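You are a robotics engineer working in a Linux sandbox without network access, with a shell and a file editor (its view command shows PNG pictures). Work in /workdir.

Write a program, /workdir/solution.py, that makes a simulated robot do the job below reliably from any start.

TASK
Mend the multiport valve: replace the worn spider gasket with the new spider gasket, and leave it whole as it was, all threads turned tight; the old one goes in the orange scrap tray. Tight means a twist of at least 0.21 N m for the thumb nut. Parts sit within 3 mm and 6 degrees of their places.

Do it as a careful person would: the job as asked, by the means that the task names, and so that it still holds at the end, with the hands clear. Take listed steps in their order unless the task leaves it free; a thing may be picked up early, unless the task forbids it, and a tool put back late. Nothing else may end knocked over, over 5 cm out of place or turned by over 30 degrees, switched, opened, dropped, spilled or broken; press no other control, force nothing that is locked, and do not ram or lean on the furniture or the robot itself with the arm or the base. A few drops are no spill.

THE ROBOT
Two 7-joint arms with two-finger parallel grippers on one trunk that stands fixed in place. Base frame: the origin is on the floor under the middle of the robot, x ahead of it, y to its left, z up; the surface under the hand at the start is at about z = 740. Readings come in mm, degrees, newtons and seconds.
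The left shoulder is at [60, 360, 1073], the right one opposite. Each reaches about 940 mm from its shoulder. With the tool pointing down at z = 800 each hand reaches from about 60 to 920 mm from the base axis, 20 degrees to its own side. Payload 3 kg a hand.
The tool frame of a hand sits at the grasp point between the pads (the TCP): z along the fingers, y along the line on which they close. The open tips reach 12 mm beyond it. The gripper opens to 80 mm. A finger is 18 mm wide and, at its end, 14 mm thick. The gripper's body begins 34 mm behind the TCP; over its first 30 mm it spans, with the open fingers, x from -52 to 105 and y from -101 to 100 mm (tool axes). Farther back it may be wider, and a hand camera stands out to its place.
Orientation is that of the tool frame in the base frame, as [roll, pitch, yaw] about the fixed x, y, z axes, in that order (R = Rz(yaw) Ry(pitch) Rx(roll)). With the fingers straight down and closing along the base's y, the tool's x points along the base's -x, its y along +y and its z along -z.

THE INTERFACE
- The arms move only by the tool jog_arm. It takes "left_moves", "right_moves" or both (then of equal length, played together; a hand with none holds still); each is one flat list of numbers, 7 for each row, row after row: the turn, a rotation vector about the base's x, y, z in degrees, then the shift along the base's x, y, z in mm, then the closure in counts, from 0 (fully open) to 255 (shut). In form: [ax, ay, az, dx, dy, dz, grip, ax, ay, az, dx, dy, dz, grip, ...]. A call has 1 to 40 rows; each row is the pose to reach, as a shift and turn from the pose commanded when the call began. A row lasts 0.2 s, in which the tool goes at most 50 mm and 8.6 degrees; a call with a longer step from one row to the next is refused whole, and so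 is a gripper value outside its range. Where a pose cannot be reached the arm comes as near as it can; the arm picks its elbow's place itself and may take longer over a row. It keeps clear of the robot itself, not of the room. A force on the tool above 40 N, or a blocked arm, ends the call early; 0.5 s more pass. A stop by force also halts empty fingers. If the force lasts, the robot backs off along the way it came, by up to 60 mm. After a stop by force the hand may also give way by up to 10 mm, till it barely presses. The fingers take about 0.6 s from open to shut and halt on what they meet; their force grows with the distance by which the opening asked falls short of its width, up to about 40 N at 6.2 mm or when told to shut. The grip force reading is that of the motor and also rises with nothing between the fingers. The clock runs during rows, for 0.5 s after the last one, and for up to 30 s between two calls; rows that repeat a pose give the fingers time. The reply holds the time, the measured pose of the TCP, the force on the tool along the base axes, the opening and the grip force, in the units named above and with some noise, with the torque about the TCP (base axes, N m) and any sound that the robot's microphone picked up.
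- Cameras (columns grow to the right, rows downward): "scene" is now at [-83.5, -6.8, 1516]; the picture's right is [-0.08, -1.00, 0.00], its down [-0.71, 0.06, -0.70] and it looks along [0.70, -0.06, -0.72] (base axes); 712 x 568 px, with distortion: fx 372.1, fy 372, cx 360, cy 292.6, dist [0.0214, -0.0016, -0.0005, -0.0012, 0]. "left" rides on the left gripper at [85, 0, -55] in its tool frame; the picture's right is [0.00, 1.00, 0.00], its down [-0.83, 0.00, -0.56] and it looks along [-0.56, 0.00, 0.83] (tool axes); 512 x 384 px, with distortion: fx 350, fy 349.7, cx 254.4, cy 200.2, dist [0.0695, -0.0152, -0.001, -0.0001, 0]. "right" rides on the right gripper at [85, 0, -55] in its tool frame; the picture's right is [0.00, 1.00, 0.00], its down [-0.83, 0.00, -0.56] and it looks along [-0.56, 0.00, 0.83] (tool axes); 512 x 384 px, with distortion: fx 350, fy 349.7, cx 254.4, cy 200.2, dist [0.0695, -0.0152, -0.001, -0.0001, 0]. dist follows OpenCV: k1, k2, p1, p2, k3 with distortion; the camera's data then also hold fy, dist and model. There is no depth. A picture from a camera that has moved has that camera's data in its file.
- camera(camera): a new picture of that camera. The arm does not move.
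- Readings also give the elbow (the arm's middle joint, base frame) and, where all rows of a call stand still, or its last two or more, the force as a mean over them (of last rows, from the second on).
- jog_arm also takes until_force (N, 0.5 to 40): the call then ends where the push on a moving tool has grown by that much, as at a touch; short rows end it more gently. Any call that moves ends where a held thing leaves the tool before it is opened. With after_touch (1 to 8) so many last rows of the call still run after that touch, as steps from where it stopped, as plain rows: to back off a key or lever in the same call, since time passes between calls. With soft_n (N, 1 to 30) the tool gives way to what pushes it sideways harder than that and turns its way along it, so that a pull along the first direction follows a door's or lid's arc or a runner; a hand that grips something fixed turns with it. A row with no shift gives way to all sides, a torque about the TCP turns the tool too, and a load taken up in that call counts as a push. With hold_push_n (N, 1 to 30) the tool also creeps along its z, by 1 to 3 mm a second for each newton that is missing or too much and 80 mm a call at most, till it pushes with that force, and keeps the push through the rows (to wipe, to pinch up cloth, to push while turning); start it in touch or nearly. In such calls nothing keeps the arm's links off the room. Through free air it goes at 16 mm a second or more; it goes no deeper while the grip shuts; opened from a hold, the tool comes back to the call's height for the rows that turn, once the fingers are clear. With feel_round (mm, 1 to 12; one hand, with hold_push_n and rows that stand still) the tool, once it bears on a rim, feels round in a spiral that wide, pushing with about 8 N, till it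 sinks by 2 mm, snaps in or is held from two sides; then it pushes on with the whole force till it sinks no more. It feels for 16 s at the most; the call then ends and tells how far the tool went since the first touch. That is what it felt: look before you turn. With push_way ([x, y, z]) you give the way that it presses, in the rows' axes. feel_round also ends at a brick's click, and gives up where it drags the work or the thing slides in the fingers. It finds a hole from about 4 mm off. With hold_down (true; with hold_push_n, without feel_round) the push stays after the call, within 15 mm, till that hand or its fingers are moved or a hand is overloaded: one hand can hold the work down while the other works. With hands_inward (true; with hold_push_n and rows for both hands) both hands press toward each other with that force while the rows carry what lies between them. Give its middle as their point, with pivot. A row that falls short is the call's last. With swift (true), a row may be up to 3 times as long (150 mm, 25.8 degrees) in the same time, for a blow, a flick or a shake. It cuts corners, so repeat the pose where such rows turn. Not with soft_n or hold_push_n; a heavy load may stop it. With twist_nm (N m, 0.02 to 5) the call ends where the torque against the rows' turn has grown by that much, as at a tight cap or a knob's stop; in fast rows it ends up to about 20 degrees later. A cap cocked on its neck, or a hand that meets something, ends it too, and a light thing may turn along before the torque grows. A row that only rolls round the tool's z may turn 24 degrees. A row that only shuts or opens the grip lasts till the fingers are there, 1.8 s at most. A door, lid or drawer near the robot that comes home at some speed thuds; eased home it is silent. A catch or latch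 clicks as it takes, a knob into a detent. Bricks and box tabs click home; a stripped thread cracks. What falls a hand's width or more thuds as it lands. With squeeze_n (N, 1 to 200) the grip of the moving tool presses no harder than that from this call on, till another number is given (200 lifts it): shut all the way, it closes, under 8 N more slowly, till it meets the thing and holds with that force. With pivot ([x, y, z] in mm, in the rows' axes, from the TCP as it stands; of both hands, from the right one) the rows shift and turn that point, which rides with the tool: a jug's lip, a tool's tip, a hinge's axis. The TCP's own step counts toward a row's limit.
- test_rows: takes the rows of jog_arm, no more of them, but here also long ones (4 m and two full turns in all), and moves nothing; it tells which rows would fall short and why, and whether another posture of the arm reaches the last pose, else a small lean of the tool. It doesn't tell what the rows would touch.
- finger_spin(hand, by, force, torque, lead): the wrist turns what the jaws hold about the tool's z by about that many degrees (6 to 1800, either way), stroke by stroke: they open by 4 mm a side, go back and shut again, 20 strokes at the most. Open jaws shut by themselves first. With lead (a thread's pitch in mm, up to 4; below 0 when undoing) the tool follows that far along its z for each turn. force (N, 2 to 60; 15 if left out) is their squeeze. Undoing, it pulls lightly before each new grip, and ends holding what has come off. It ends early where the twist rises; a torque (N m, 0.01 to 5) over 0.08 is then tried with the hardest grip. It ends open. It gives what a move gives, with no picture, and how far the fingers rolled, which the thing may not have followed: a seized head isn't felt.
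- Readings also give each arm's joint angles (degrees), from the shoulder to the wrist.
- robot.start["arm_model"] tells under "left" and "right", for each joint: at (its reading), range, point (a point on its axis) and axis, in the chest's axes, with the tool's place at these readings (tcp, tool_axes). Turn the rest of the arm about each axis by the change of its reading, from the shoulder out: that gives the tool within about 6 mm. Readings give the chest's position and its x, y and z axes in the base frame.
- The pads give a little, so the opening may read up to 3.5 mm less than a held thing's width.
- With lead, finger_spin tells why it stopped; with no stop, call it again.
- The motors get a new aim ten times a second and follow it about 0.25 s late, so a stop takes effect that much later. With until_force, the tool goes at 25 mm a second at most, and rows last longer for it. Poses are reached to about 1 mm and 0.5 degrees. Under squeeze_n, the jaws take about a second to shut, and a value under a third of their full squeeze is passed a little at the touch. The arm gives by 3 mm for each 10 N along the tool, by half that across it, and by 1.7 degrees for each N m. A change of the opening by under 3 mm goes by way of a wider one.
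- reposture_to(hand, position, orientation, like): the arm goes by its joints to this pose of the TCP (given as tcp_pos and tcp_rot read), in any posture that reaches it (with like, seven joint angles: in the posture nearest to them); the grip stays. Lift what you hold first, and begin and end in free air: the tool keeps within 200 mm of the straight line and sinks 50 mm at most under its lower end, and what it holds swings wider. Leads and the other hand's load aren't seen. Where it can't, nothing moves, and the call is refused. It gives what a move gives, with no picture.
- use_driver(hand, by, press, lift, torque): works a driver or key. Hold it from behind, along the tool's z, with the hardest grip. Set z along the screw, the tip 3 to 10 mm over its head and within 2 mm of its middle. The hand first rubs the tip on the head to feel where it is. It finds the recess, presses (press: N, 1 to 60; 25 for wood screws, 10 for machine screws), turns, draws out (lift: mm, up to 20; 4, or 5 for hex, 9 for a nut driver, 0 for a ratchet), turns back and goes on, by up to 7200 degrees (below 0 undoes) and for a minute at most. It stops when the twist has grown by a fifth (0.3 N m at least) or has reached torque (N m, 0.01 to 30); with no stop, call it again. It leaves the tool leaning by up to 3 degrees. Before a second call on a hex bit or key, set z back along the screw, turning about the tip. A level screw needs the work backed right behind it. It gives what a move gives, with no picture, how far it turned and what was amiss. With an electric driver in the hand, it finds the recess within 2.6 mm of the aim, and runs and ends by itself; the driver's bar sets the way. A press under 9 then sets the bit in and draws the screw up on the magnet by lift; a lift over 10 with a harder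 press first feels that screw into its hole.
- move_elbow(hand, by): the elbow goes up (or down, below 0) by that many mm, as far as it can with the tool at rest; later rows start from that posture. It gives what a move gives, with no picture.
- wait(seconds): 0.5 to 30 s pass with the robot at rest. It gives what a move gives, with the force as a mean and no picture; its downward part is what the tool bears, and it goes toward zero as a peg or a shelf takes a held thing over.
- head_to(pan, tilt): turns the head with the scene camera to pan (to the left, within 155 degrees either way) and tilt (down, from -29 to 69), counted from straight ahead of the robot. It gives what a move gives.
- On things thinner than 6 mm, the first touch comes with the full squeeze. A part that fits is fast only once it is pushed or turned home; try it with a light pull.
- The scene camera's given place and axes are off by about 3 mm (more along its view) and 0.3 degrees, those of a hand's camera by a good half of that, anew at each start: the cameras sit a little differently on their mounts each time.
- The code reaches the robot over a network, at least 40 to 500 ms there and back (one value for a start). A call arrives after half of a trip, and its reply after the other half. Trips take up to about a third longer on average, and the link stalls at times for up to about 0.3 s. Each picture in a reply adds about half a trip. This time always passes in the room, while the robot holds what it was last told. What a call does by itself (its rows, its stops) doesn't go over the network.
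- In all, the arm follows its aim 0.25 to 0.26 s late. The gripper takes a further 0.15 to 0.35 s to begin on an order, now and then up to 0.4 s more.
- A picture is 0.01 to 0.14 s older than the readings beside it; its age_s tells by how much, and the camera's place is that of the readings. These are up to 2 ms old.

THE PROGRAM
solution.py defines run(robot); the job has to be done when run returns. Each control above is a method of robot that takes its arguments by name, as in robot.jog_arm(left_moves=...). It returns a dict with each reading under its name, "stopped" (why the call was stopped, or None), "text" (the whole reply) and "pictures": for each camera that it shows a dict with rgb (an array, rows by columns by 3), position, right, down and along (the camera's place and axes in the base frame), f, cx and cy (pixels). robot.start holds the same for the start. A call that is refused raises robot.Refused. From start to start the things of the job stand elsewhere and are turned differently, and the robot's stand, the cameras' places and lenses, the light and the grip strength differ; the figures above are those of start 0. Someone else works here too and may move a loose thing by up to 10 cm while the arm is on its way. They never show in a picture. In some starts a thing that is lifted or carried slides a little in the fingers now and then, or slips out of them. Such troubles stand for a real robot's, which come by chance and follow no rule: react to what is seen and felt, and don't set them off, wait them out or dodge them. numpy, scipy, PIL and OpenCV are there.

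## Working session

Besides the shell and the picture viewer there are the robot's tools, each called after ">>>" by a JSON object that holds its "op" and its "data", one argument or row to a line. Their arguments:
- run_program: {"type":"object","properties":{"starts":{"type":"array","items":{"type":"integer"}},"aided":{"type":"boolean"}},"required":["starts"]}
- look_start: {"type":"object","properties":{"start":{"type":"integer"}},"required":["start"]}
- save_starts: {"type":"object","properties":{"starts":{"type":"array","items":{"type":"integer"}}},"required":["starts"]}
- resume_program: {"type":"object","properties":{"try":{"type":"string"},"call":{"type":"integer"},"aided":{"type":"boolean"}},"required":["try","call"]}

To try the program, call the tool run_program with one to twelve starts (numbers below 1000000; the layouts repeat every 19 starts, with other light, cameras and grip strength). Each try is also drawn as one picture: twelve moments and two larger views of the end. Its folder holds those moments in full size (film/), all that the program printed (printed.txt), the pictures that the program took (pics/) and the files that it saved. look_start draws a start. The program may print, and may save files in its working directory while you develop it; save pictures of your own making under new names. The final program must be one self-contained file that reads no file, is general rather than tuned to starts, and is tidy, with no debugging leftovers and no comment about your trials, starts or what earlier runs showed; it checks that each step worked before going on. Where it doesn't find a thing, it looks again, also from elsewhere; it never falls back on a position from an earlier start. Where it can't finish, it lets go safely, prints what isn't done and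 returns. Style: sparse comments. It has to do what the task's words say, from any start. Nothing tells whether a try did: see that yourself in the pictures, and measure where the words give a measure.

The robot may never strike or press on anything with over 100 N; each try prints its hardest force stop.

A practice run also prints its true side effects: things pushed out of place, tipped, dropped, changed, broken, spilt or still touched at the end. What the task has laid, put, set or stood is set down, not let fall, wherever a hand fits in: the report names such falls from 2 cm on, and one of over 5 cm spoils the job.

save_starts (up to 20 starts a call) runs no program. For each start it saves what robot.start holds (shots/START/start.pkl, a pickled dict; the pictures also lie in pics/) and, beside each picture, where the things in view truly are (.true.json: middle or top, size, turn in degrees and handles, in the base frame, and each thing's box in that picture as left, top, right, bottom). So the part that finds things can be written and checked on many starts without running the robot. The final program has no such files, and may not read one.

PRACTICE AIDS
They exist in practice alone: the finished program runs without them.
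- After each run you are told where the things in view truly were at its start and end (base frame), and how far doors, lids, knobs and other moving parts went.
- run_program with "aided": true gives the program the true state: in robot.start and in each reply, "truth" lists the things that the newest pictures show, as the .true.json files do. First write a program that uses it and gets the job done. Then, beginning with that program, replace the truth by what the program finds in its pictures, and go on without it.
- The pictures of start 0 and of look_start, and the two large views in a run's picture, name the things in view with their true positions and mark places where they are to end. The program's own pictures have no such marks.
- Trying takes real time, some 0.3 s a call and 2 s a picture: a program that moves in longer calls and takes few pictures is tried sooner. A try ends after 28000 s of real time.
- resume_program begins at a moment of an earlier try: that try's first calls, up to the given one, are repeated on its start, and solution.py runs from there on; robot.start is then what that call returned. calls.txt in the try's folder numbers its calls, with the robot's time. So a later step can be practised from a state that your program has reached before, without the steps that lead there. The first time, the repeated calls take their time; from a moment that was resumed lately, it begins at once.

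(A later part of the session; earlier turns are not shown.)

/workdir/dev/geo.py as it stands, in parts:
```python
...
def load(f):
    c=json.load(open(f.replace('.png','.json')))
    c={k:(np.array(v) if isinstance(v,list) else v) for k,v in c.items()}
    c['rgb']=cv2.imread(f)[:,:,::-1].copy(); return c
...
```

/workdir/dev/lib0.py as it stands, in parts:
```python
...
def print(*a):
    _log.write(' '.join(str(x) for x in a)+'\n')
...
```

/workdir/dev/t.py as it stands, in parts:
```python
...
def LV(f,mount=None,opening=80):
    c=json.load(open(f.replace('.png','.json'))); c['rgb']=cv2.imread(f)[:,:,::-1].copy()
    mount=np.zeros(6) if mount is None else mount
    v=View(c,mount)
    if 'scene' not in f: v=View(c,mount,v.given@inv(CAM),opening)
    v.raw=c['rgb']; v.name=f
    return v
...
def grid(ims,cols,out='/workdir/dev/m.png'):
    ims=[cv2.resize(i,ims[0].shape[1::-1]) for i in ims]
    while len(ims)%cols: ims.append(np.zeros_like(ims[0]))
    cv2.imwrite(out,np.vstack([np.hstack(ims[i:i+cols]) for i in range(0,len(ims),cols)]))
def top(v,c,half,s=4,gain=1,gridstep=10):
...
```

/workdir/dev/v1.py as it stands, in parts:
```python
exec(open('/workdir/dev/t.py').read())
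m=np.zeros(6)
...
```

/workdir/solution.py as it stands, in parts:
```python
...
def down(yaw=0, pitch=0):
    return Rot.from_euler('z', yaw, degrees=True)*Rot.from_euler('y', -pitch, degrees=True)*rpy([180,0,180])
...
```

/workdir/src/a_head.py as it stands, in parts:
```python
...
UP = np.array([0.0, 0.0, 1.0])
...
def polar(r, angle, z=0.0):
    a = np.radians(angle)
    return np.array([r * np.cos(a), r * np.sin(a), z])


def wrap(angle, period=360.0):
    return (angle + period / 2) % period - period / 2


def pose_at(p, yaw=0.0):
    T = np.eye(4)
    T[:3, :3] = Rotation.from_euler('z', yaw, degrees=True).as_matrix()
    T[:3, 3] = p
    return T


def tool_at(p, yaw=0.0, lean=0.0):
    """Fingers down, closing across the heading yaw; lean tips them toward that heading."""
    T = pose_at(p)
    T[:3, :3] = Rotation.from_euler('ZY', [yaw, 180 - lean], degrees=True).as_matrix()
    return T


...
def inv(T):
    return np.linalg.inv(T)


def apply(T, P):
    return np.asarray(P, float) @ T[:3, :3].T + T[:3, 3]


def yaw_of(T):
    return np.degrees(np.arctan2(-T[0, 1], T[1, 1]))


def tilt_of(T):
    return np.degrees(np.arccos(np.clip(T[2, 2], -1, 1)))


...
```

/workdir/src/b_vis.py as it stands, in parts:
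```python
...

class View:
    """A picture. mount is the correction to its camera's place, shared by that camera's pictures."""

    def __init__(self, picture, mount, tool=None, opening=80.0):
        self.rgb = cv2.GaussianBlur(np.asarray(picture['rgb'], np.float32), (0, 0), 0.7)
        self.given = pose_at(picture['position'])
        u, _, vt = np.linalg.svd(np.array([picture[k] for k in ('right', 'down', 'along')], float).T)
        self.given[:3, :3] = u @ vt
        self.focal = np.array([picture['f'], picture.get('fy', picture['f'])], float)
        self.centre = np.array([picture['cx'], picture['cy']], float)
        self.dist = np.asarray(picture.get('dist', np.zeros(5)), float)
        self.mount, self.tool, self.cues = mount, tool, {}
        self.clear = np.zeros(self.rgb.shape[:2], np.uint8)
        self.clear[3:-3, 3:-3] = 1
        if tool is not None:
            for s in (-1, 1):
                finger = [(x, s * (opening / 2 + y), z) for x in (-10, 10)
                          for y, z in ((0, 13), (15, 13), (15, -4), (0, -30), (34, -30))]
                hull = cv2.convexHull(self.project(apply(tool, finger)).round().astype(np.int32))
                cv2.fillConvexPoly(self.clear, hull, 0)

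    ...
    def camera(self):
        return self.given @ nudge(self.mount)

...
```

View /workdir/dev/m.png

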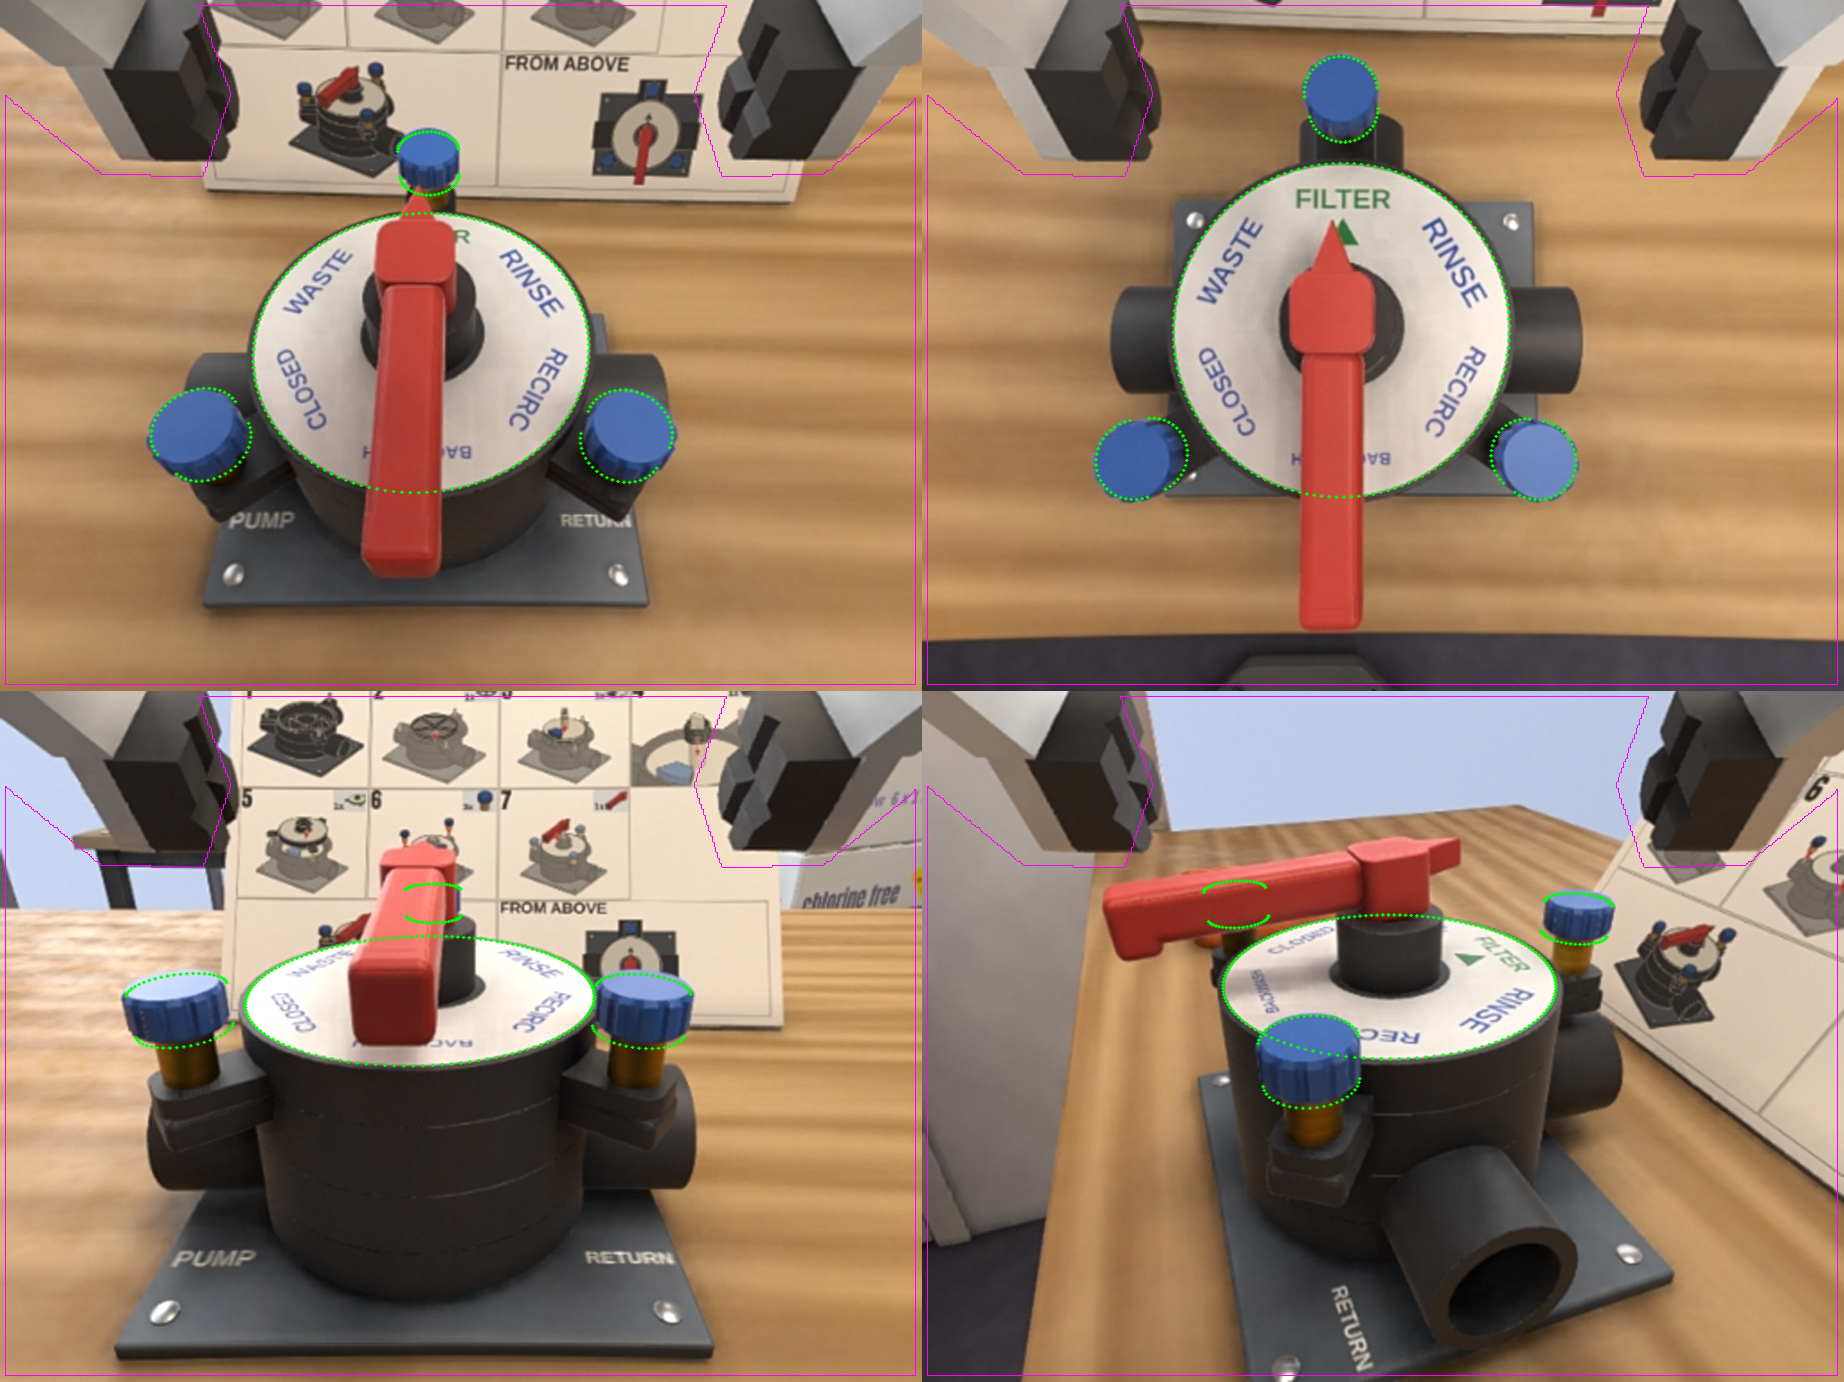

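```bash
cd /workdir; cat dev/e7.py; cat dev/e5.py | head -60; grep -h ">>" runs/*/log.txt | cut -c1-220 | sed 's/[0-9.-]\+/N/g' | sort | uniq -c | sort -rn | head -20
```

```text
def run(robot):
    a=Arm(robot,'right'); V=np.array([680.,-110,0]); Z=lambda z: np.array([0,0,z*1.])
    N=V+pol(92,-125)
    a.go(N+Z(867),200,0,astep=23); a.width(0)
    r=a.go(N+Z(866.5),-60,0,astep=12,twist_nm=.1); log('yaw',a.yaw); a.pic('nut')
    for k in range(40):
        a.go(yaw=a.yaw-3,hold=3); log('yaw',round(a.yaw,1),'Mz',a.M[2])
        if abs(a.M[2])>.4: break
    a.pic('nut')
    a.width(41); a.pic('nut')
    a.go(yaw=120,astep=23); a.width(0)
    for k in range(12):
        a.go(yaw=a.yaw-.5,hold=3); log('yaw',round(a.yaw,1),'Mz',a.M[2])
        if abs(a.M[2])>.45: break
    a.width(41); a.pic('nut')
    a.go(yaw=120,astep=23); a.width(0)
    a.go(yaw=100,astep=1,twist_nm=.3); log('yaw',round(a.yaw,1),'Mz',a.M[2]); a.go(hold=4)
    a.width(41); a.pic('nut')
    a.spin=robot.finger_spin(hand='right',by=90,lead=1.25,force=40,torque=.3); a.note(a.spin); a.pic('nut')
import time
def run(robot):
    t0=time.time()
    p=np.array(robot.start['right_tcp_pos']); 
    def mv(d,n,hold=0,**kw):
        nonlocal p
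        d=np.array(d,float); rows=[]
        for i in list(range(1,n+1))+[n]*hold: rows+=[0,0,0]+list(d*i/n)+[0]
        r=robot.jog_arm(right_moves=rows,**kw); p=p+d
        print('mv',d,n,hold,'t',r['time'],'err',(np.array(r['right_tcp_pos'])-p).round(1),r['right_tcp_rot'],r['right_wrist_force'])
        return r
    def w():
        r=robot.wait(seconds=1); print('   wait err',(np.array(r['right_tcp_pos'])-p).round(1),r['right_tcp_rot'],r['right_wrist_force'],r['right_moment'])
    w()
    mv(np.array([700,-300,1000])-p,6); w(); w()
    mv([0,0,-80],2); w()
    mv([100,0,0],4,2); w()
    mv([0,-100,0],3); w()
    for d in ([.5,0,0],[.5,0,0],[-.5,0,0],[0,.5,0],[0,.5,0],[0,-.5,0],[0,0,.5],[0,0,.5],[0,0,-.5],[0,0,-5],[2,2,0],[-2,-2,0]): mv(d,1)
    w()
    mv([-200,0,0],5); w()
    mv([0,0,-30],3); w()
    mv([0,0,30],3); w()
    print(t0,time.time())
     20      >> fingers rolled: N | strokes: N | stopped: the twist at the wrist rose to the torque asked for
     18      >> stopped in row N (right hand): the torque grew by the amount asked; the commanded pose is now the measured one
      9      >> stopped in row N (right hand): the force on the tool changed by as much as was asked; the commanded pose now lies on the row's line, as far along as the tool got
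      3      >> left hand out of reach, approached as far as the arm can: row N (row N: joint N, N at its end (N is at the shoulder); short by N mm and N degrees)
      2      >> right hand out of reach, approached as far as the arm can: row N (row N: the arm would meet the other arm; short by N mm and N degrees)
      1      >> stopped in row N (right hand): the force on the tool passed its limit at N N (the readings are from after the stop) (hand on the other arm); the commanded pose is now the measured one
      1      >> stopped in row N (left hand): the force on the tool changed by as much as was asked; the commanded pose now lies on the row's line, as far along as the tool got
      1      >> right hand out of reach, approached as far as the arm can: row N (row N: the arm is stretched; short by N mm and N degrees)
      1      >> fingers rolled: N | strokes: N
```

```bash
cd /workdir; cat > dev/v2.py <<'E'
exec(open('/workdir/dev/t.py').read())
ims=[]
for s in range(19):
    v=LV(f'/workdir/shots/{s}/pics/000_scene.png')
    t=json.load(open(f'/workdir/shots/{s}/pics/000_scene.true.json'))['things']
    V=np.array([o for o in t if 'handle' in o['name']][0]['centre'])+[36,0,0]
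    im=top(v,[V[0]+100,V[1],740],330,0.58,gridstep=50)
    cv2.putText(im,f'{s} {V[:2]}',(5,375),0,.5,(255,255,255),1)
    ims.append(im)
grid(ims,5)
E
python3 dev/v2.py
```

```text
(no output)
```

View /workdir/dev/m.png

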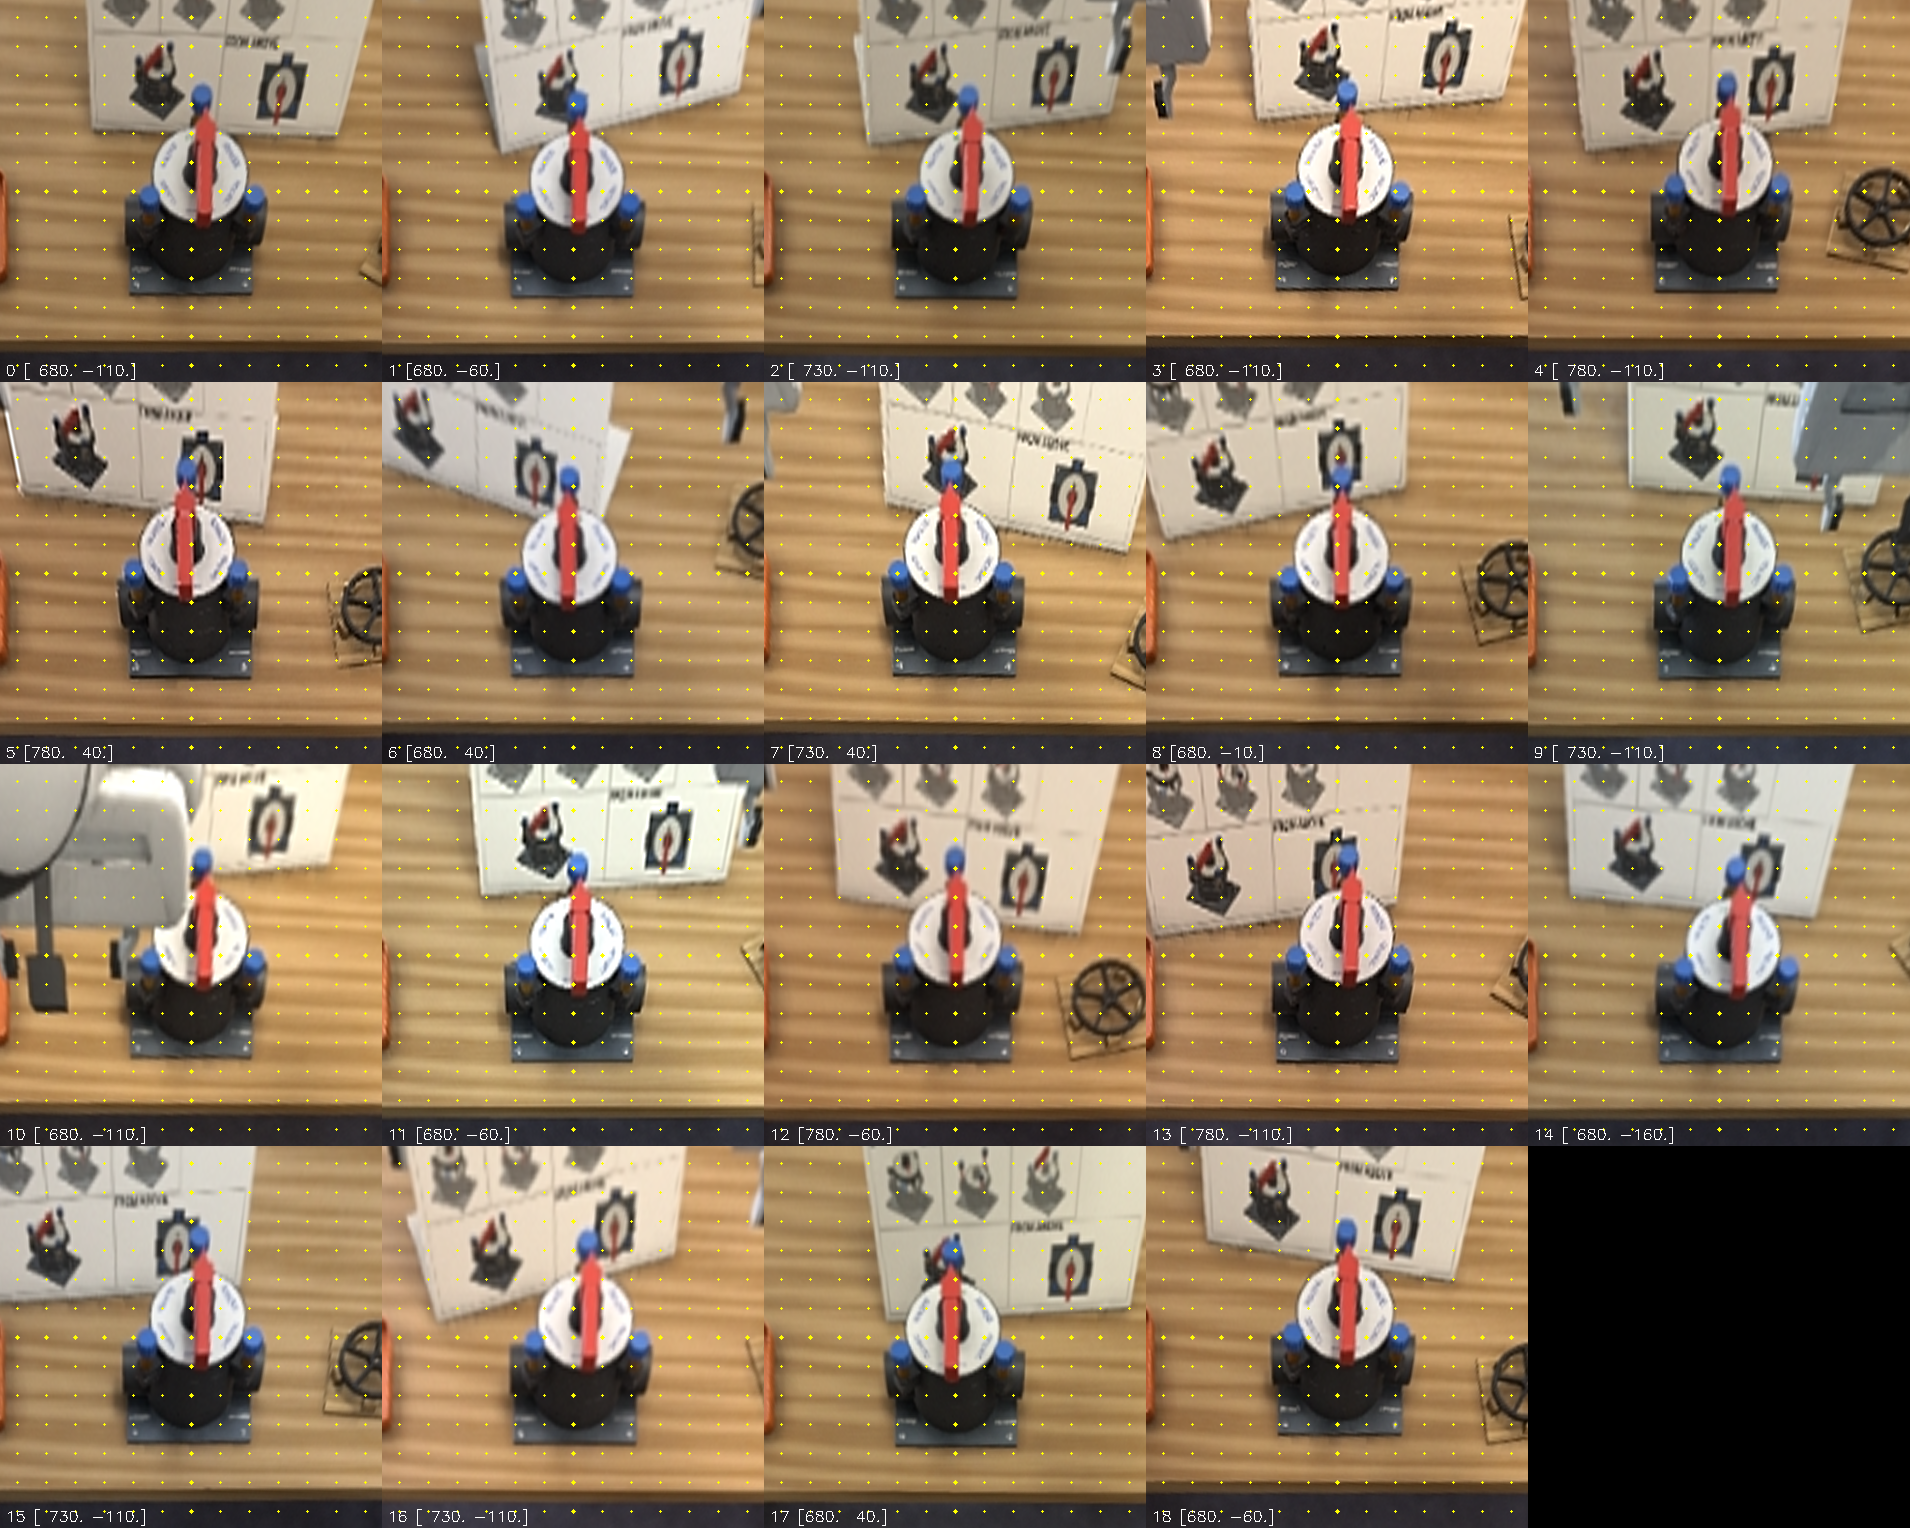

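```bash
cd /workdir; cat > src/d_arm.py <<'E'

# ---------------------------------------------------------------- arms

CAMERA_AT = np.array([85.0, 0.0, -55.0])
CAMERA_LOOKS = np.array([-0.5618, 0.0, 0.8273])


class Arm:
    """One arm. It keeps the commanded place, yaw and lean; the yaw is not wrapped."""

    def __init__(self, robot, side):
        self.robot, self.side = robot, side
        self.sign = 1 if side == 'left' else -1
        self.shoulder = np.array([60.0, 360.0 * self.sign, 1073.0])
        self.mount = np.zeros(6)
        self.reply = robot.start
        self.jaws = 80.0
        self.sync()

    def reading(self, name):
        return np.array(self.reply[f'{self.side}_{name}'], float)

    @property
    def tool(self):
        T = pose_at(self.reading('tcp_pos'))
        T[:3, :3] = Rotation.from_euler('xyz', self.reading('tcp_rot'), degrees=True).as_matrix()
        return T

    @property
    def opening(self):
        return float(self.reading('grip_width'))

    def bearing(self, p):
        return np.degrees(np.arctan2(p[1] - self.shoulder[1], p[0] - self.shoulder[0]))

    def yaw_range(self, p):
        """The yaws that the wrist allows with the fingers down."""
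        return self.bearing(p) + np.array([-195.0, 103.0] if self.sign > 0 else [-103.0, 195.0])

    def spare(self, T):
        """How much reach is left at a tool pose."""
        d = T[:3, 3] - self.shoulder
        along = d @ T[:3, 2]
        return 716 - np.hypot(np.sqrt(max(d @ d - along ** 2, 0)) - 88, along - 207)

    def sync(self):
        T = self.tool
        self.p, self.turn = T[:3, 3].copy(), T[:3, :3].copy()
        near = self.bearing(self.p) + self.sign * self.reading('joint angles')[6]
        self.yaw = near + wrap(yaw_of(T) - near)
        self.lean = np.degrees(np.arctan2(T[:3, 2] @ polar(1, self.yaw), -T[2, 2]))

    def encode(self, rows):
        numbers, last = [], np.zeros(3)
        for p, yaw, lean, jaws in rows:
            v = Rotation.from_matrix(tool_at(0, yaw, lean)[:3, :3] @ self.turn.T).as_rotvec(degrees=True)
            other = v * (1 - 360 / max(np.linalg.norm(v), 1e-6))
            last = min(v, other, key=lambda u: np.linalg.norm(u - last))
            numbers += [*last, *(p - self.p), np.clip(255 * (1 - jaws / 80), 0, 255)]
        return {f'{self.side}_moves': [float(x) for x in numbers]}

    def play(self, rows, **options):
        """Runs rows of (place, yaw, lean, jaws); tells whether they ran to their end."""
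        for i in range(0, len(rows), 40):
            self.reply = self.robot.jog_arm(**self.encode(rows[i:i + 40]), **options)
            p, self.yaw, self.lean, self.jaws = rows[i:i + 40][-1]
            self.p, self.turn = np.array(p, float), tool_at(0, self.yaw, self.lean)[:3, :3]
            short = bool(self.reply['stopped']) or 'out of reach' in self.reply['text']
            if short or 'hold_push_n' in options:
                self.sync()
            if short:
                return False
        return True

    def leg(self, rows, p=None, yaw=None, lean=None, jaws=None, step=45.0, turn=8.0, rest=0):
        """rows, followed by a straight leg and some rows at rest."""
        start = rows[-1] if rows else (self.p, self.yaw, self.lean, self.jaws)
        end = [old if new is None else new for old, new in zip(start, (p, yaw, lean, jaws))]
        shift, swing, tip = np.asarray(end[0], float) - start[0], end[1] - start[1], end[2] - start[2]
        n = max(1, int(np.ceil(max(np.linalg.norm(shift) / step, np.hypot(swing, tip) / turn) - 1e-6)))
        return rows + [(start[0] + shift * f, start[1] + swing * f, start[2] + tip * f, end[3])
                       for f in [(i + 1) / n for i in range(n)] + [1.0] * rest]

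    def go(self, p=None, yaw=None, lean=None, jaws=None, step=45.0, turn=8.0, rest=0, **options):
        return self.play(self.leg([], p, yaw, lean, jaws, step, turn, rest), **options)

    def snap(self):
        self.reply = self.robot.camera(camera=self.side)
        return View(self.reply['pictures'][self.side], self.mount, self.tool, self.opening)

    def viewpoint(self, target, distance, yaw, lean=0.0):
        return target - tool_at(0, yaw, lean)[:3, :3] @ (CAMERA_LOOKS * distance + CAMERA_AT)

E
cat > dev/proxy.py <<'E'

# ---- practice logging (not part of the program)
_log=open('log.txt','w',buffering=1)
np.set_printoptions(precision=2,suppress=True,linewidth=220)
def log(*a): _log.write(' '.join(str(x) for x in a)+'\n')
def show(T): return 'None' if T is None else f'{T[:3,3]} yaw {yaw_of(T):.1f} tilt {tilt_of(T):.1f}'
class Proxy:
    def __init__(s,r): s._r=r; s.start=r.start; s.Refused=r.Refused; s.n=0; s.truth=r.start.get('truth',[]); s.t=0
    def __getattr__(s,name):
        f=getattr(s._r,name)
        def call(**kw):
            try: rep=f(**kw)
            except s.Refused as e:
                log('REFUSED',name,e); raise
            s.n+=1
            if name=='test_rows':
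                log(f'#{s.n} test_rows',rep if isinstance(rep,str) else {k:v for k,v in rep.items() if k!='pictures'}); return rep
            s.t=rep['time']
            sides=[d for d in ('left','right') if d+'_moves' in kw or d in (kw.get('camera'),kw.get('hand'))]
            opt={k:(len(v)//7 if k.endswith('moves') else v) for k,v in kw.items()}
            line=f"#{s.n} {rep['time']:.1f} {name[:3]} "+','.join(f'{k[:7]}={v}' for k,v in opt.items())
            for d in sides:
                if name!='camera': line+=f" p{rep[d+'_tcp_pos']} r{rep[d+'_tcp_rot']} F{rep[d+'_wrist_force']} Mz{rep[d+'_moment'][2]} w{rep[d+'_grip_width']} g{rep[d+'_grasp_force']} j7 {rep[d+'_joint angles'][6]}".replace(', ',' ')
            log(line)
            ex=[l for l in rep['text'].split('\n') if l.strip() and not l.startswith(('left_','right_','time','chest','head pan','stops so far','left joints allow','right joints allow'))]
            if ex and name!='camera': log('     >>',' | '.join(ex)[:170])
            if name=='camera' and 'truth' in rep:
                s.truth=rep['truth']
                import json
                json.dump({'truth':rep['truth'],'tool':{d:[rep[d+'_tcp_pos'],rep[d+'_tcp_rot'],rep[d+'_grip_width']] for d in ('left','right')}},open(f'T{s.n:03d}.json','w'))
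            return rep
        return call
    def tell(s,*names):
        for o in s.truth:
            if any(n in o['name'] for n in names) and 'centre' in o: log('   T',o['name'],o['centre'],'yaw',o['yaw'],'tilt',o['tilt'],o['foot_top_z'])
E
cat > dev/e9.py <<'E'
def run(robot):
    robot=Proxy(robot)
    L,R=Arm(robot,'left'),Arm(robot,'right'); Z=lambda z: UP*z
    def home(a):
        rows=a.leg([],[a.p[0],a.p[1],max(a.p[2],990)]); a.play(a.leg(rows,[380,a.sign*480,1020],0,0,80))
    home(L); home(R); robot.head_to(pan=0,tilt=48); robot.camera(camera='scene')
    T={o['name']:np.array(o.get('centre',o.get('top'))) for o in robot.truth}
    V=np.round((T['valve handle']+[36,0,0])/10)*10; V[2]=0
    main,other=(R,L) if V[1]<0 else (L,R)
    def look(a,t,d,yaw,lean=0):
        a.go(a.viewpoint(t,d,yaw,lean),yaw,lean); a.snap()
    for a in (other,main):
        if a is R: look(a,T['new spider gasket'],230,0,-15); look(a,T['new spider gasket'],200,40,0)
        else: look(a,T['orange scrap tray'],280,0,-15)
        a.go([a.p[0],a.p[1],990],lean=0)
        b=a.bearing(V)
        for d,yaw,lean in ((230,b-70,0),(300,b-35,10),(220,b,-22),(300,b+35,10),(230,b+70,0))[::-a.sign]:
            look(a,V+Z(850),d,yaw,lean)
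        if a is other: home(a)
    a=main
    P=V+[-40,a.sign*230,0] if a is L else V+[-40,230,0]
    if a.spare(tool_at(P+Z(760)))<15: P=V+[-130,230,0]
    for k in range(2):
        a.go(V+Z(950),0,0,45); a.snap(); a.go(V+Z(892),step=20,rest=1); a.go(jaws=0); a.snap(); robot.tell('handle')
        a.go(V+Z(945),step=15); a.snap(); robot.tell('handle')
        if a.opening<20: return
        if k==1: break
        a.go(V+Z(915),step=15,rest=1); a.snap(); robot.tell('handle')
        a.go(V+Z(886),step=2,until_force=5); a.snap(); robot.tell('handle'); a.go(jaws=45); a.go(V+Z(950)); a.snap(); robot.tell('handle')
    P=V+[30,190*a.sign*1.0,0]
    if a is R: P=V+[-100,-170,0]
    a.go(P+Z(945)); a.snap(); robot.tell('handle')
    P=V+[20,215,0] if a is L else V+[-70,215,0]
    if a.spare(tool_at(P+Z(760)))<5: P=V+[-20,-165,0]; yaw=90
    else: yaw=0
    a.go(P+Z(945),yaw*0); a.snap(); robot.tell('handle')
    if yaw: P=V+[-120,-215,0]; a.go(P+Z(945),60)
    a.go(P+Z(785),step=30); a.go(P+Z(750),step=3,until_force=4); a.snap(); robot.tell('handle'); a.go(jaws=45); a.go(a.p+Z(90)); a.snap(); robot.tell('handle')
    a.go(a.p+Z(110))
    N=V+polar(92,0,867); b=a.bearing(N); s=-a.sign
    if a.spare(tool_at(N))>0:
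        a.go(N+Z(60),0,0,41); a.go(N,step=20); a.go(yaw=a.yaw_range(N)[0],turn=23); 
        for k in range(2):
            rows=a.leg([],jaws=0); rows=a.leg(rows,a.p+Z(1),a.yaw_range(N)[1],turn=23); rows=a.leg(rows,jaws=41); rows=a.leg(rows,yaw=a.yaw_range(N)[0],turn=23); a.play(rows); a.snap(); robot.tell('nut')
        return
    a.go(V+[-60,0,980],b,0,41); a.go(yaw=b+s*180,turn=23); 
    a.go(N+Z(80)-polar(40,b),lean=-30); a.snap()
    a.go(N,step=20); a.snap()
    for lean in (-30,-35):
        for d in (-1,1):
            rows=[(N,b+s*180+d*f,lean,41) for f in range(0,90,5)]
            robot.test_rows(**a.encode(rows))
    y0,y1=sorted((b+s*(180-32),b+s*(180+12)))
    a.go(yaw=y0)
    for k in range(3):
        a.go(jaws=0); a.go(yaw=(y0+y1)/2); a.go(yaw=y1); a.go(jaws=41); a.snap(); robot.tell('nut'); a.go(yaw=y0)
    for k in range(2):
        rows=[]
        for j in range(2):
            rows=a.leg(rows,jaws=0); rows=a.leg(rows,yaw=y1,rest=1); rows=a.leg(rows,jaws=38); rows=a.leg(rows,yaw=y0,rest=1)
        a.play(rows); a.snap(); robot.tell('nut')
    for k in range(2):
        rows=[]
        for j in range(4):
            rows=a.leg(rows,jaws=0); rows=a.leg(rows,yaw=y1,turn=16); rows=a.leg(rows,jaws=38); rows=a.leg(rows,yaw=y0,turn=16)
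        a.play(rows,swift=True); a.snap(); robot.tell('nut')
E
cat src/a_head.py src/b_vis.py src/d_arm.py dev/proxy.py dev/e9.py > solution.py; python3 -c "import solution"
```

```text
(no output)
```

>>> {"op": "run_program", "data": {
  "starts": [5,12,17,9],
  "aided": true
}}

```text
start 5: the program crashed; ended at 7 s after 4 calls; force stops 0; side effects: none; picture: runs/014_start5/film.png
truly, at the start (base frame, mm): new spider gasket middle [797.0, -276.0, 763.0], turned -82.0 degrees; valve cover middle [797.0, 40.0, 851.0], turned -90.0 degrees; valve handle middle [744.0, 40.0, 887.0], turned -90.0 degrees; thumb nut middle [872.0, 40.0, 853.0], turned -90.0 degrees; thumb nut middle [727.0, 115.0, 853.0], turned -90.0 degrees; thumb nut middle [727.0, -36.0, 853.0], turned -90.0 degrees; scrap top [800.0, 440.0, 744.0], turned -90.0 degrees; gasket board middle [796.0, -276.0, 750.0], turned -82.0 degrees
truly, at the end (base frame, mm): new spider gasket middle [797.0, -276.0, 763.0], turned -82.0 degrees; valve cover middle [797.0, 40.0, 851.0], turned -90.0 degrees; valve handle middle [744.0, 40.0, 887.0], turned -90.0 degrees; thumb nut middle [872.0, 40.0, 853.0], turned -90.0 degrees; thumb nut middle [727.0, 115.0, 853.0], turned -90.0 degrees; thumb nut middle [727.0, -36.0, 853.0], turned -90.0 degrees; scrap top [800.0, 440.0, 744.0], turned -90.0 degrees
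Traceback (most recent call last):
  File "solution.py", line 413, in run
    home(L); home(R); robot.head_to(pan=0,tilt=48); robot.camera(camera='scene')
                                                    ~~~~~~~~~~~~^^^^^^^^^^^^^^^^
  File "solution.py", line 390, in call
    s.t=rep['time']
        ~~~^^^^^^^^
KeyError: 'time'

start 12: the program crashed; ended at 7 s after 4 calls; force stops 0; side effects: none; picture: runs/014_start12/film.png
truly, at the start (base frame, mm): new spider gasket middle [783.0, -326.0, 763.0], turned -80.0 degrees; valve cover middle [796.0, -60.0, 851.0], turned -90.0 degrees; valve handle middle [744.0, -60.0, 887.0], turned -90.0 degrees; thumb nut middle [872.0, -60.0, 853.0], turned -90.0 degrees; thumb nut middle [727.0, 15.0, 853.0], turned -90.0 degrees; thumb nut middle [727.0, -135.0, 853.0], turned -90.0 degrees; scrap top [800.0, 340.0, 744.0], turned -90.0 degrees
truly, at the end (base frame, mm): new spider gasket middle [783.0, -326.0, 763.0], turned -80.0 degrees; valve cover middle [796.0, -60.0, 851.0], turned -90.0 degrees; valve handle middle [744.0, -60.0, 887.0], turned -90.0 degrees; thumb nut middle [872.0, -60.0, 853.0], turned -90.0 degrees; thumb nut middle [727.0, 15.0, 853.0], turned -90.0 degrees; thumb nut middle [727.0, -135.0, 853.0], turned -90.0 degrees; scrap top [800.0, 340.0, 744.0], turned -90.0 degrees
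Traceback (most recent call last):
  File "solution.py", line 413, in run
    home(L); home(R); robot.head_to(pan=0,tilt=48); robot.camera(camera='scene')
                                                    ~~~~~~~~~~~~^^^^^^^^^^^^^^^^
  File "solution.py", line 390, in call
    s.t=rep['time']
        ~~~^^^^^^^^
KeyError: 'time'

start 17: the program crashed; ended at 7 s after 4 calls; force stops 0; side effects: none; picture: runs/014_start17/film.png
truly, at the start (base frame, mm): new spider gasket middle [753.0, -397.0, 763.0], turned -123.0 degrees; valve cover middle [697.0, 40.0, 851.0], turned -90.0 degrees; valve handle middle [644.0, 40.0, 887.0], turned -90.0 degrees; thumb nut middle [772.0, 40.0, 853.0], turned -90.0 degrees; thumb nut middle [627.0, 115.0, 853.0], turned -90.0 degrees; thumb nut middle [627.0, -36.0, 853.0], turned -90.0 degrees; scrap top [700.0, 440.0, 744.0], turned -90.0 degrees; gasket board middle [753.0, -396.0, 750.0], turned -123.0 degrees; orange scrap tray middle [700.0, 440.0, 752.0], turned -90.0 degrees; leaflet middle [918.0, -44.0, 873.0], turned -87.0 degrees
truly, at the end (base frame, mm): new spider gasket middle [753.0, -397.0, 763.0], turned -123.0 degrees; valve cover middle [697.0, 40.0, 851.0], turned -90.0 degrees; valve handle middle [644.0, 40.0, 887.0], turned -90.0 degrees; thumb nut middle [772.0, 40.0, 853.0], turned -90.0 degrees; thumb nut middle [627.0, 115.0, 853.0], turned -90.0 degrees; thumb nut middle [627.0, -36.0, 853.0], turned -90.0 degrees; scrap top [700.0, 440.0, 744.0], turned -90.0 degrees; orange scrap tray middle [700.0, 440.0, 752.0], turned -90.0 degrees
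Traceback (most recent call last):
  File "solution.py", line 413, in run
    home(L); home(R); robot.head_to(pan=0,tilt=48); robot.camera(camera='scene')
                                                    ~~~~~~~~~~~~^^^^^^^^^^^^^^^^
  File "solution.py", line 390, in call
    s.t=rep['time']
        ~~~^^^^^^^^
KeyError: 'time'

start 9: the program crashed; ended at 7 s after 4 calls; force stops 0; side effects: none; picture: runs/014_start9/film.png
truly, at the start (base frame, mm): new spider gasket middle [811.0, -410.0, 763.0], turned -78.0 degrees; valve cover middle [746.0, -110.0, 851.0], turned -90.0 degrees; valve handle middle [694.0, -110.0, 887.0], turned -90.0 degrees; thumb nut middle [822.0, -110.0, 853.0], turned -90.0 degrees; thumb nut middle [677.0, -35.0, 853.0], turned -90.0 degrees; thumb nut middle [677.0, -186.0, 853.0], turned -90.0 degrees; scrap top [750.0, 290.0, 744.0], turned -90.0 degrees
truly, at the end (base frame, mm): new spider gasket middle [811.0, -410.0, 763.0], turned -78.0 degrees; valve cover middle [746.0, -110.0, 851.0], turned -90.0 degrees; valve handle middle [694.0, -110.0, 887.0], turned -90.0 degrees; thumb nut middle [822.0, -110.0, 853.0], turned -90.0 degrees; thumb nut middle [677.0, -35.0, 853.0], turned -90.0 degrees; thumb nut middle [677.0, -186.0, 853.0], turned -90.0 degrees; scrap top [750.0, 290.0, 744.0], turned -90.0 degrees
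Traceback (most recent call last):
  File "solution.py", line 413, in run
    home(L); home(R); robot.head_to(pan=0,tilt=48); robot.camera(camera='scene')
                                                    ~~~~~~~~~~~~^^^^^^^^^^^^^^^^
  File "solution.py", line 390, in call
    s.t=rep['time']
        ~~~^^^^^^^^
KeyError: 'time'
```

```bash
cd /workdir; python3 - <<'E'
import re
s=open('src/b_vis.py').read()
s=s.replace('''class View:
    """A picture. mount is the correction to its camera's place, shared by that camera's pictures."""

    def __init__(self, picture, mount, tool=None, opening=80.0):
        self.rgb = cv2.GaussianBlur(np.asarray(picture['rgb'], np.float32), (0, 0), 0.7)
        self.given = pose_at(picture['position'])
        u, _, vt = np.linalg.svd(np.array([picture[k] for k in ('right', 'down', 'along')], float).T)
        self.given[:3, :3] = u @ vt
''','''def camera_pose(picture):
    T = pose_at(picture['position'])
    u, _, vt = np.linalg.svd(np.array([picture[k] for k in ('right', 'down', 'along')], float).T)
    T[:3, :3] = u @ vt
    return T


class View:
    """A picture. mount is the correction to its camera's place, shared by that camera's pictures."""

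    def __init__(self, picture, mount, tool=None, opening=80.0):
        self.rgb = cv2.GaussianBlur(np.asarray(picture['rgb'], np.float32), (0, 0), 0.7)
        self.given = camera_pose(picture)
''')
s=s.replace("for y, z in ((0, 13), (15, 13), (15, -4), (0, -30), (34, -30))]","for y, z in ((-1.5, 13), (15, 13), (15, -4), (-1.5, -30), (34, -30))]")
open('src/b_vis.py','w').write(s)
s=open('src/d_arm.py').read()
s=s.replace('''CAMERA_AT = np.array([85.0, 0.0, -55.0])
CAMERA_LOOKS = np.array([-0.5618, 0.0, 0.8273])


''','')
s=s.replace('''        self.jaws = 80.0
        self.sync()
''','''        self.jaws = 80.0
        self.eye = inv(self.tool) @ camera_pose(robot.start['pictures'][side])
        self.sync()
''')
s=s.replace('''        self.reply = self.robot.camera(camera=self.side)
        return View(self.reply['pictures'][self.side], self.mount, self.tool, self.opening)
''','''        picture = self.robot.camera(camera=self.side)['pictures'][self.side]
        return View(picture, self.mount, camera_pose(picture) @ inv(self.eye), self.opening)
''')
s=s.replace("tool_at(0, yaw, lean)[:3, :3] @ (CAMERA_LOOKS * distance + CAMERA_AT)","apply(tool_at(0, yaw, lean) @ self.eye, UP * distance)")
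open('src/d_arm.py','w').write(s)
s=open('dev/proxy.py').read()
s=s.replace("s.t=rep['time']","s.t=rep.get('time',s.t)").replace("{rep['time']:.1f}","{s.t:.1f}")
s=s.replace("""json.dump({'truth':rep['truth'],'tool':{d:[rep[d+'_tcp_pos'],rep[d+'_tcp_rot'],rep[d+'_grip_width']] for d in ('left','right')}},open(f'T{s.n:03d}.json','w'))""","""open('truth.txt','a').write(json.dumps({'n':s.n,'truth':rep['truth'],'w':s.w})+'\\n')""")
s=s.replace("            log(line)\n","            log(line)\n            if 'left_grip_width' in rep: s.w={d:rep[d+'_grip_width'] for d in ('left','right')}\n").replace("s.t=0","s.t=0; s.w=None")
open('dev/proxy.py','w').write(s)
s=open('dev/e9.py').read()
s=s.replace("a.go(a.viewpoint(t,d,yaw,lean),yaw,lean); a.snap()","a.go(a.viewpoint(t,d,yaw,lean),yaw,lean,rest=1); a.snap()")
s=s.replace("T={o['name']:np.array(o.get('centre',o.get('top'))) for o in robot.truth}","T={o['name']:np.array(o.get('centre',o.get('top'))) for o in robot.start['truth']+robot.truth}")
s=s.replace("T['orange scrap tray']","T['scrap']")
open('dev/e9.py','w').write(s)
E
cat src/a_head.py src/b_vis.py src/d_arm.py dev/proxy.py dev/e9.py > solution.py; python3 - <<'E'
import pickle,sys
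sys.path.insert(0,'/workdir')
from solution import *
for s in range(0,19,3):
    class R: start=pickle.load(open(f'/workdir/shots/{s}/start.pkl','rb'))
    for d in ('left','right'):
        a=Arm(R,d); p=R.start['pictures'][d]; print(s,d,a.eye[:3,3],a.eye[:3,2],a.eye[:3,0],p['f'],p['rgb'].shape,round(a.yaw,1),round(a.lean,1))
    print(R.start['pictures']['scene']['f'],R.start['pictures']['scene']['rgb'].shape,R.start['chest position'])
E
```

```text
0 left [ 85.2  -0.4 -55.2] [-0.56 -0.    0.83] [-0.  1.  0.] 350.0 (384, 512, 3) 0.0 0.0
0 right [ 84.6  -0.4 -55.1] [-0.56 -0.    0.83] [-0.  1.  0.] 350.0 (384, 512, 3) -0.0 -0.0
372.1 (568, 712, 3) [0.0, -0.0, 1073.1]
3 left [ 86.2  -0.1 -55.1] [-0.56 -0.    0.83] [-0.  1.  0.] 350.0 (384, 512, 3) 0.0 0.0
3 right [ 84.7  -0.8 -55. ] [-0.56 -0.    0.83] [0. 1. 0.] 350.0 (384, 512, 3) 0.0 0.0
338.1 (568, 712, 3) [-0.0, -0.1, 1072.9]
6 left [ 85.    0.2 -55.3] [-0.56 -0.    0.83] [-0.  1.  0.] 350.0 (384, 512, 3) 0.0 -0.0
6 right [ 85.5   0.7 -54.8] [-0.56 -0.    0.83] [-0.  1.  0.] 350.0 (384, 512, 3) -0.0 0.0
294.7 (568, 712, 3) [0.1, -0.1, 1073.0]
9 left [ 85.     0.35 -55.2 ] [-0.56  0.    0.83] [0. 1. 0.] 350.0 (384, 512, 3) -0.1 0.0
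9 right [ 85.7   0.2 -55. ] [-0.56 -0.    0.83] [0. 1. 0.] 350.0 (384, 512, 3) 0.0 -0.0
336.3 (568, 712, 3) [-0.0, -0.2, 1073.0]
12 left [ 84.6  -0.2 -55.1] [-0.56  0.    0.83] [ 0.  1. -0.] 350.0 (384, 512, 3) 0.0 0.0
12 right [ 85.    0.7 -55.1] [-0.56  0.    0.83] [ 0.  1. -0.] 350.0 (384, 512, 3) 0.0 -0.0
290.1 (568, 712, 3) [-0.0, -0.0, 1073.0]
15 left [ 84.7  -0.  -55.4] [-0.56  0.    0.83] [-0.  1. -0.] 350.0 (384, 512, 3) -0.0 0.0
15 right [ 85.    0.9 -55.1] [-0.56  0.    0.83] [-0.  1. -0.] 350.0 (384, 512, 3) -0.0 0.0
344.7 (568, 712, 3) [-0.1, -0.1, 1073.0]
18 left [ 85.1  -0.2 -55.4] [-0.56 -0.    0.83] [0. 1. 0.] 350.0 (384, 512, 3) -0.0 -0.0
18 right [ 84.4  -0.1 -54.8] [-0.56 -0.    0.83] [-0.  1.  0.] 350.0 (384, 512, 3) -0.0 -0.0
338.1 (568, 712, 3) [0.0, 0.0, 1073.2]
```

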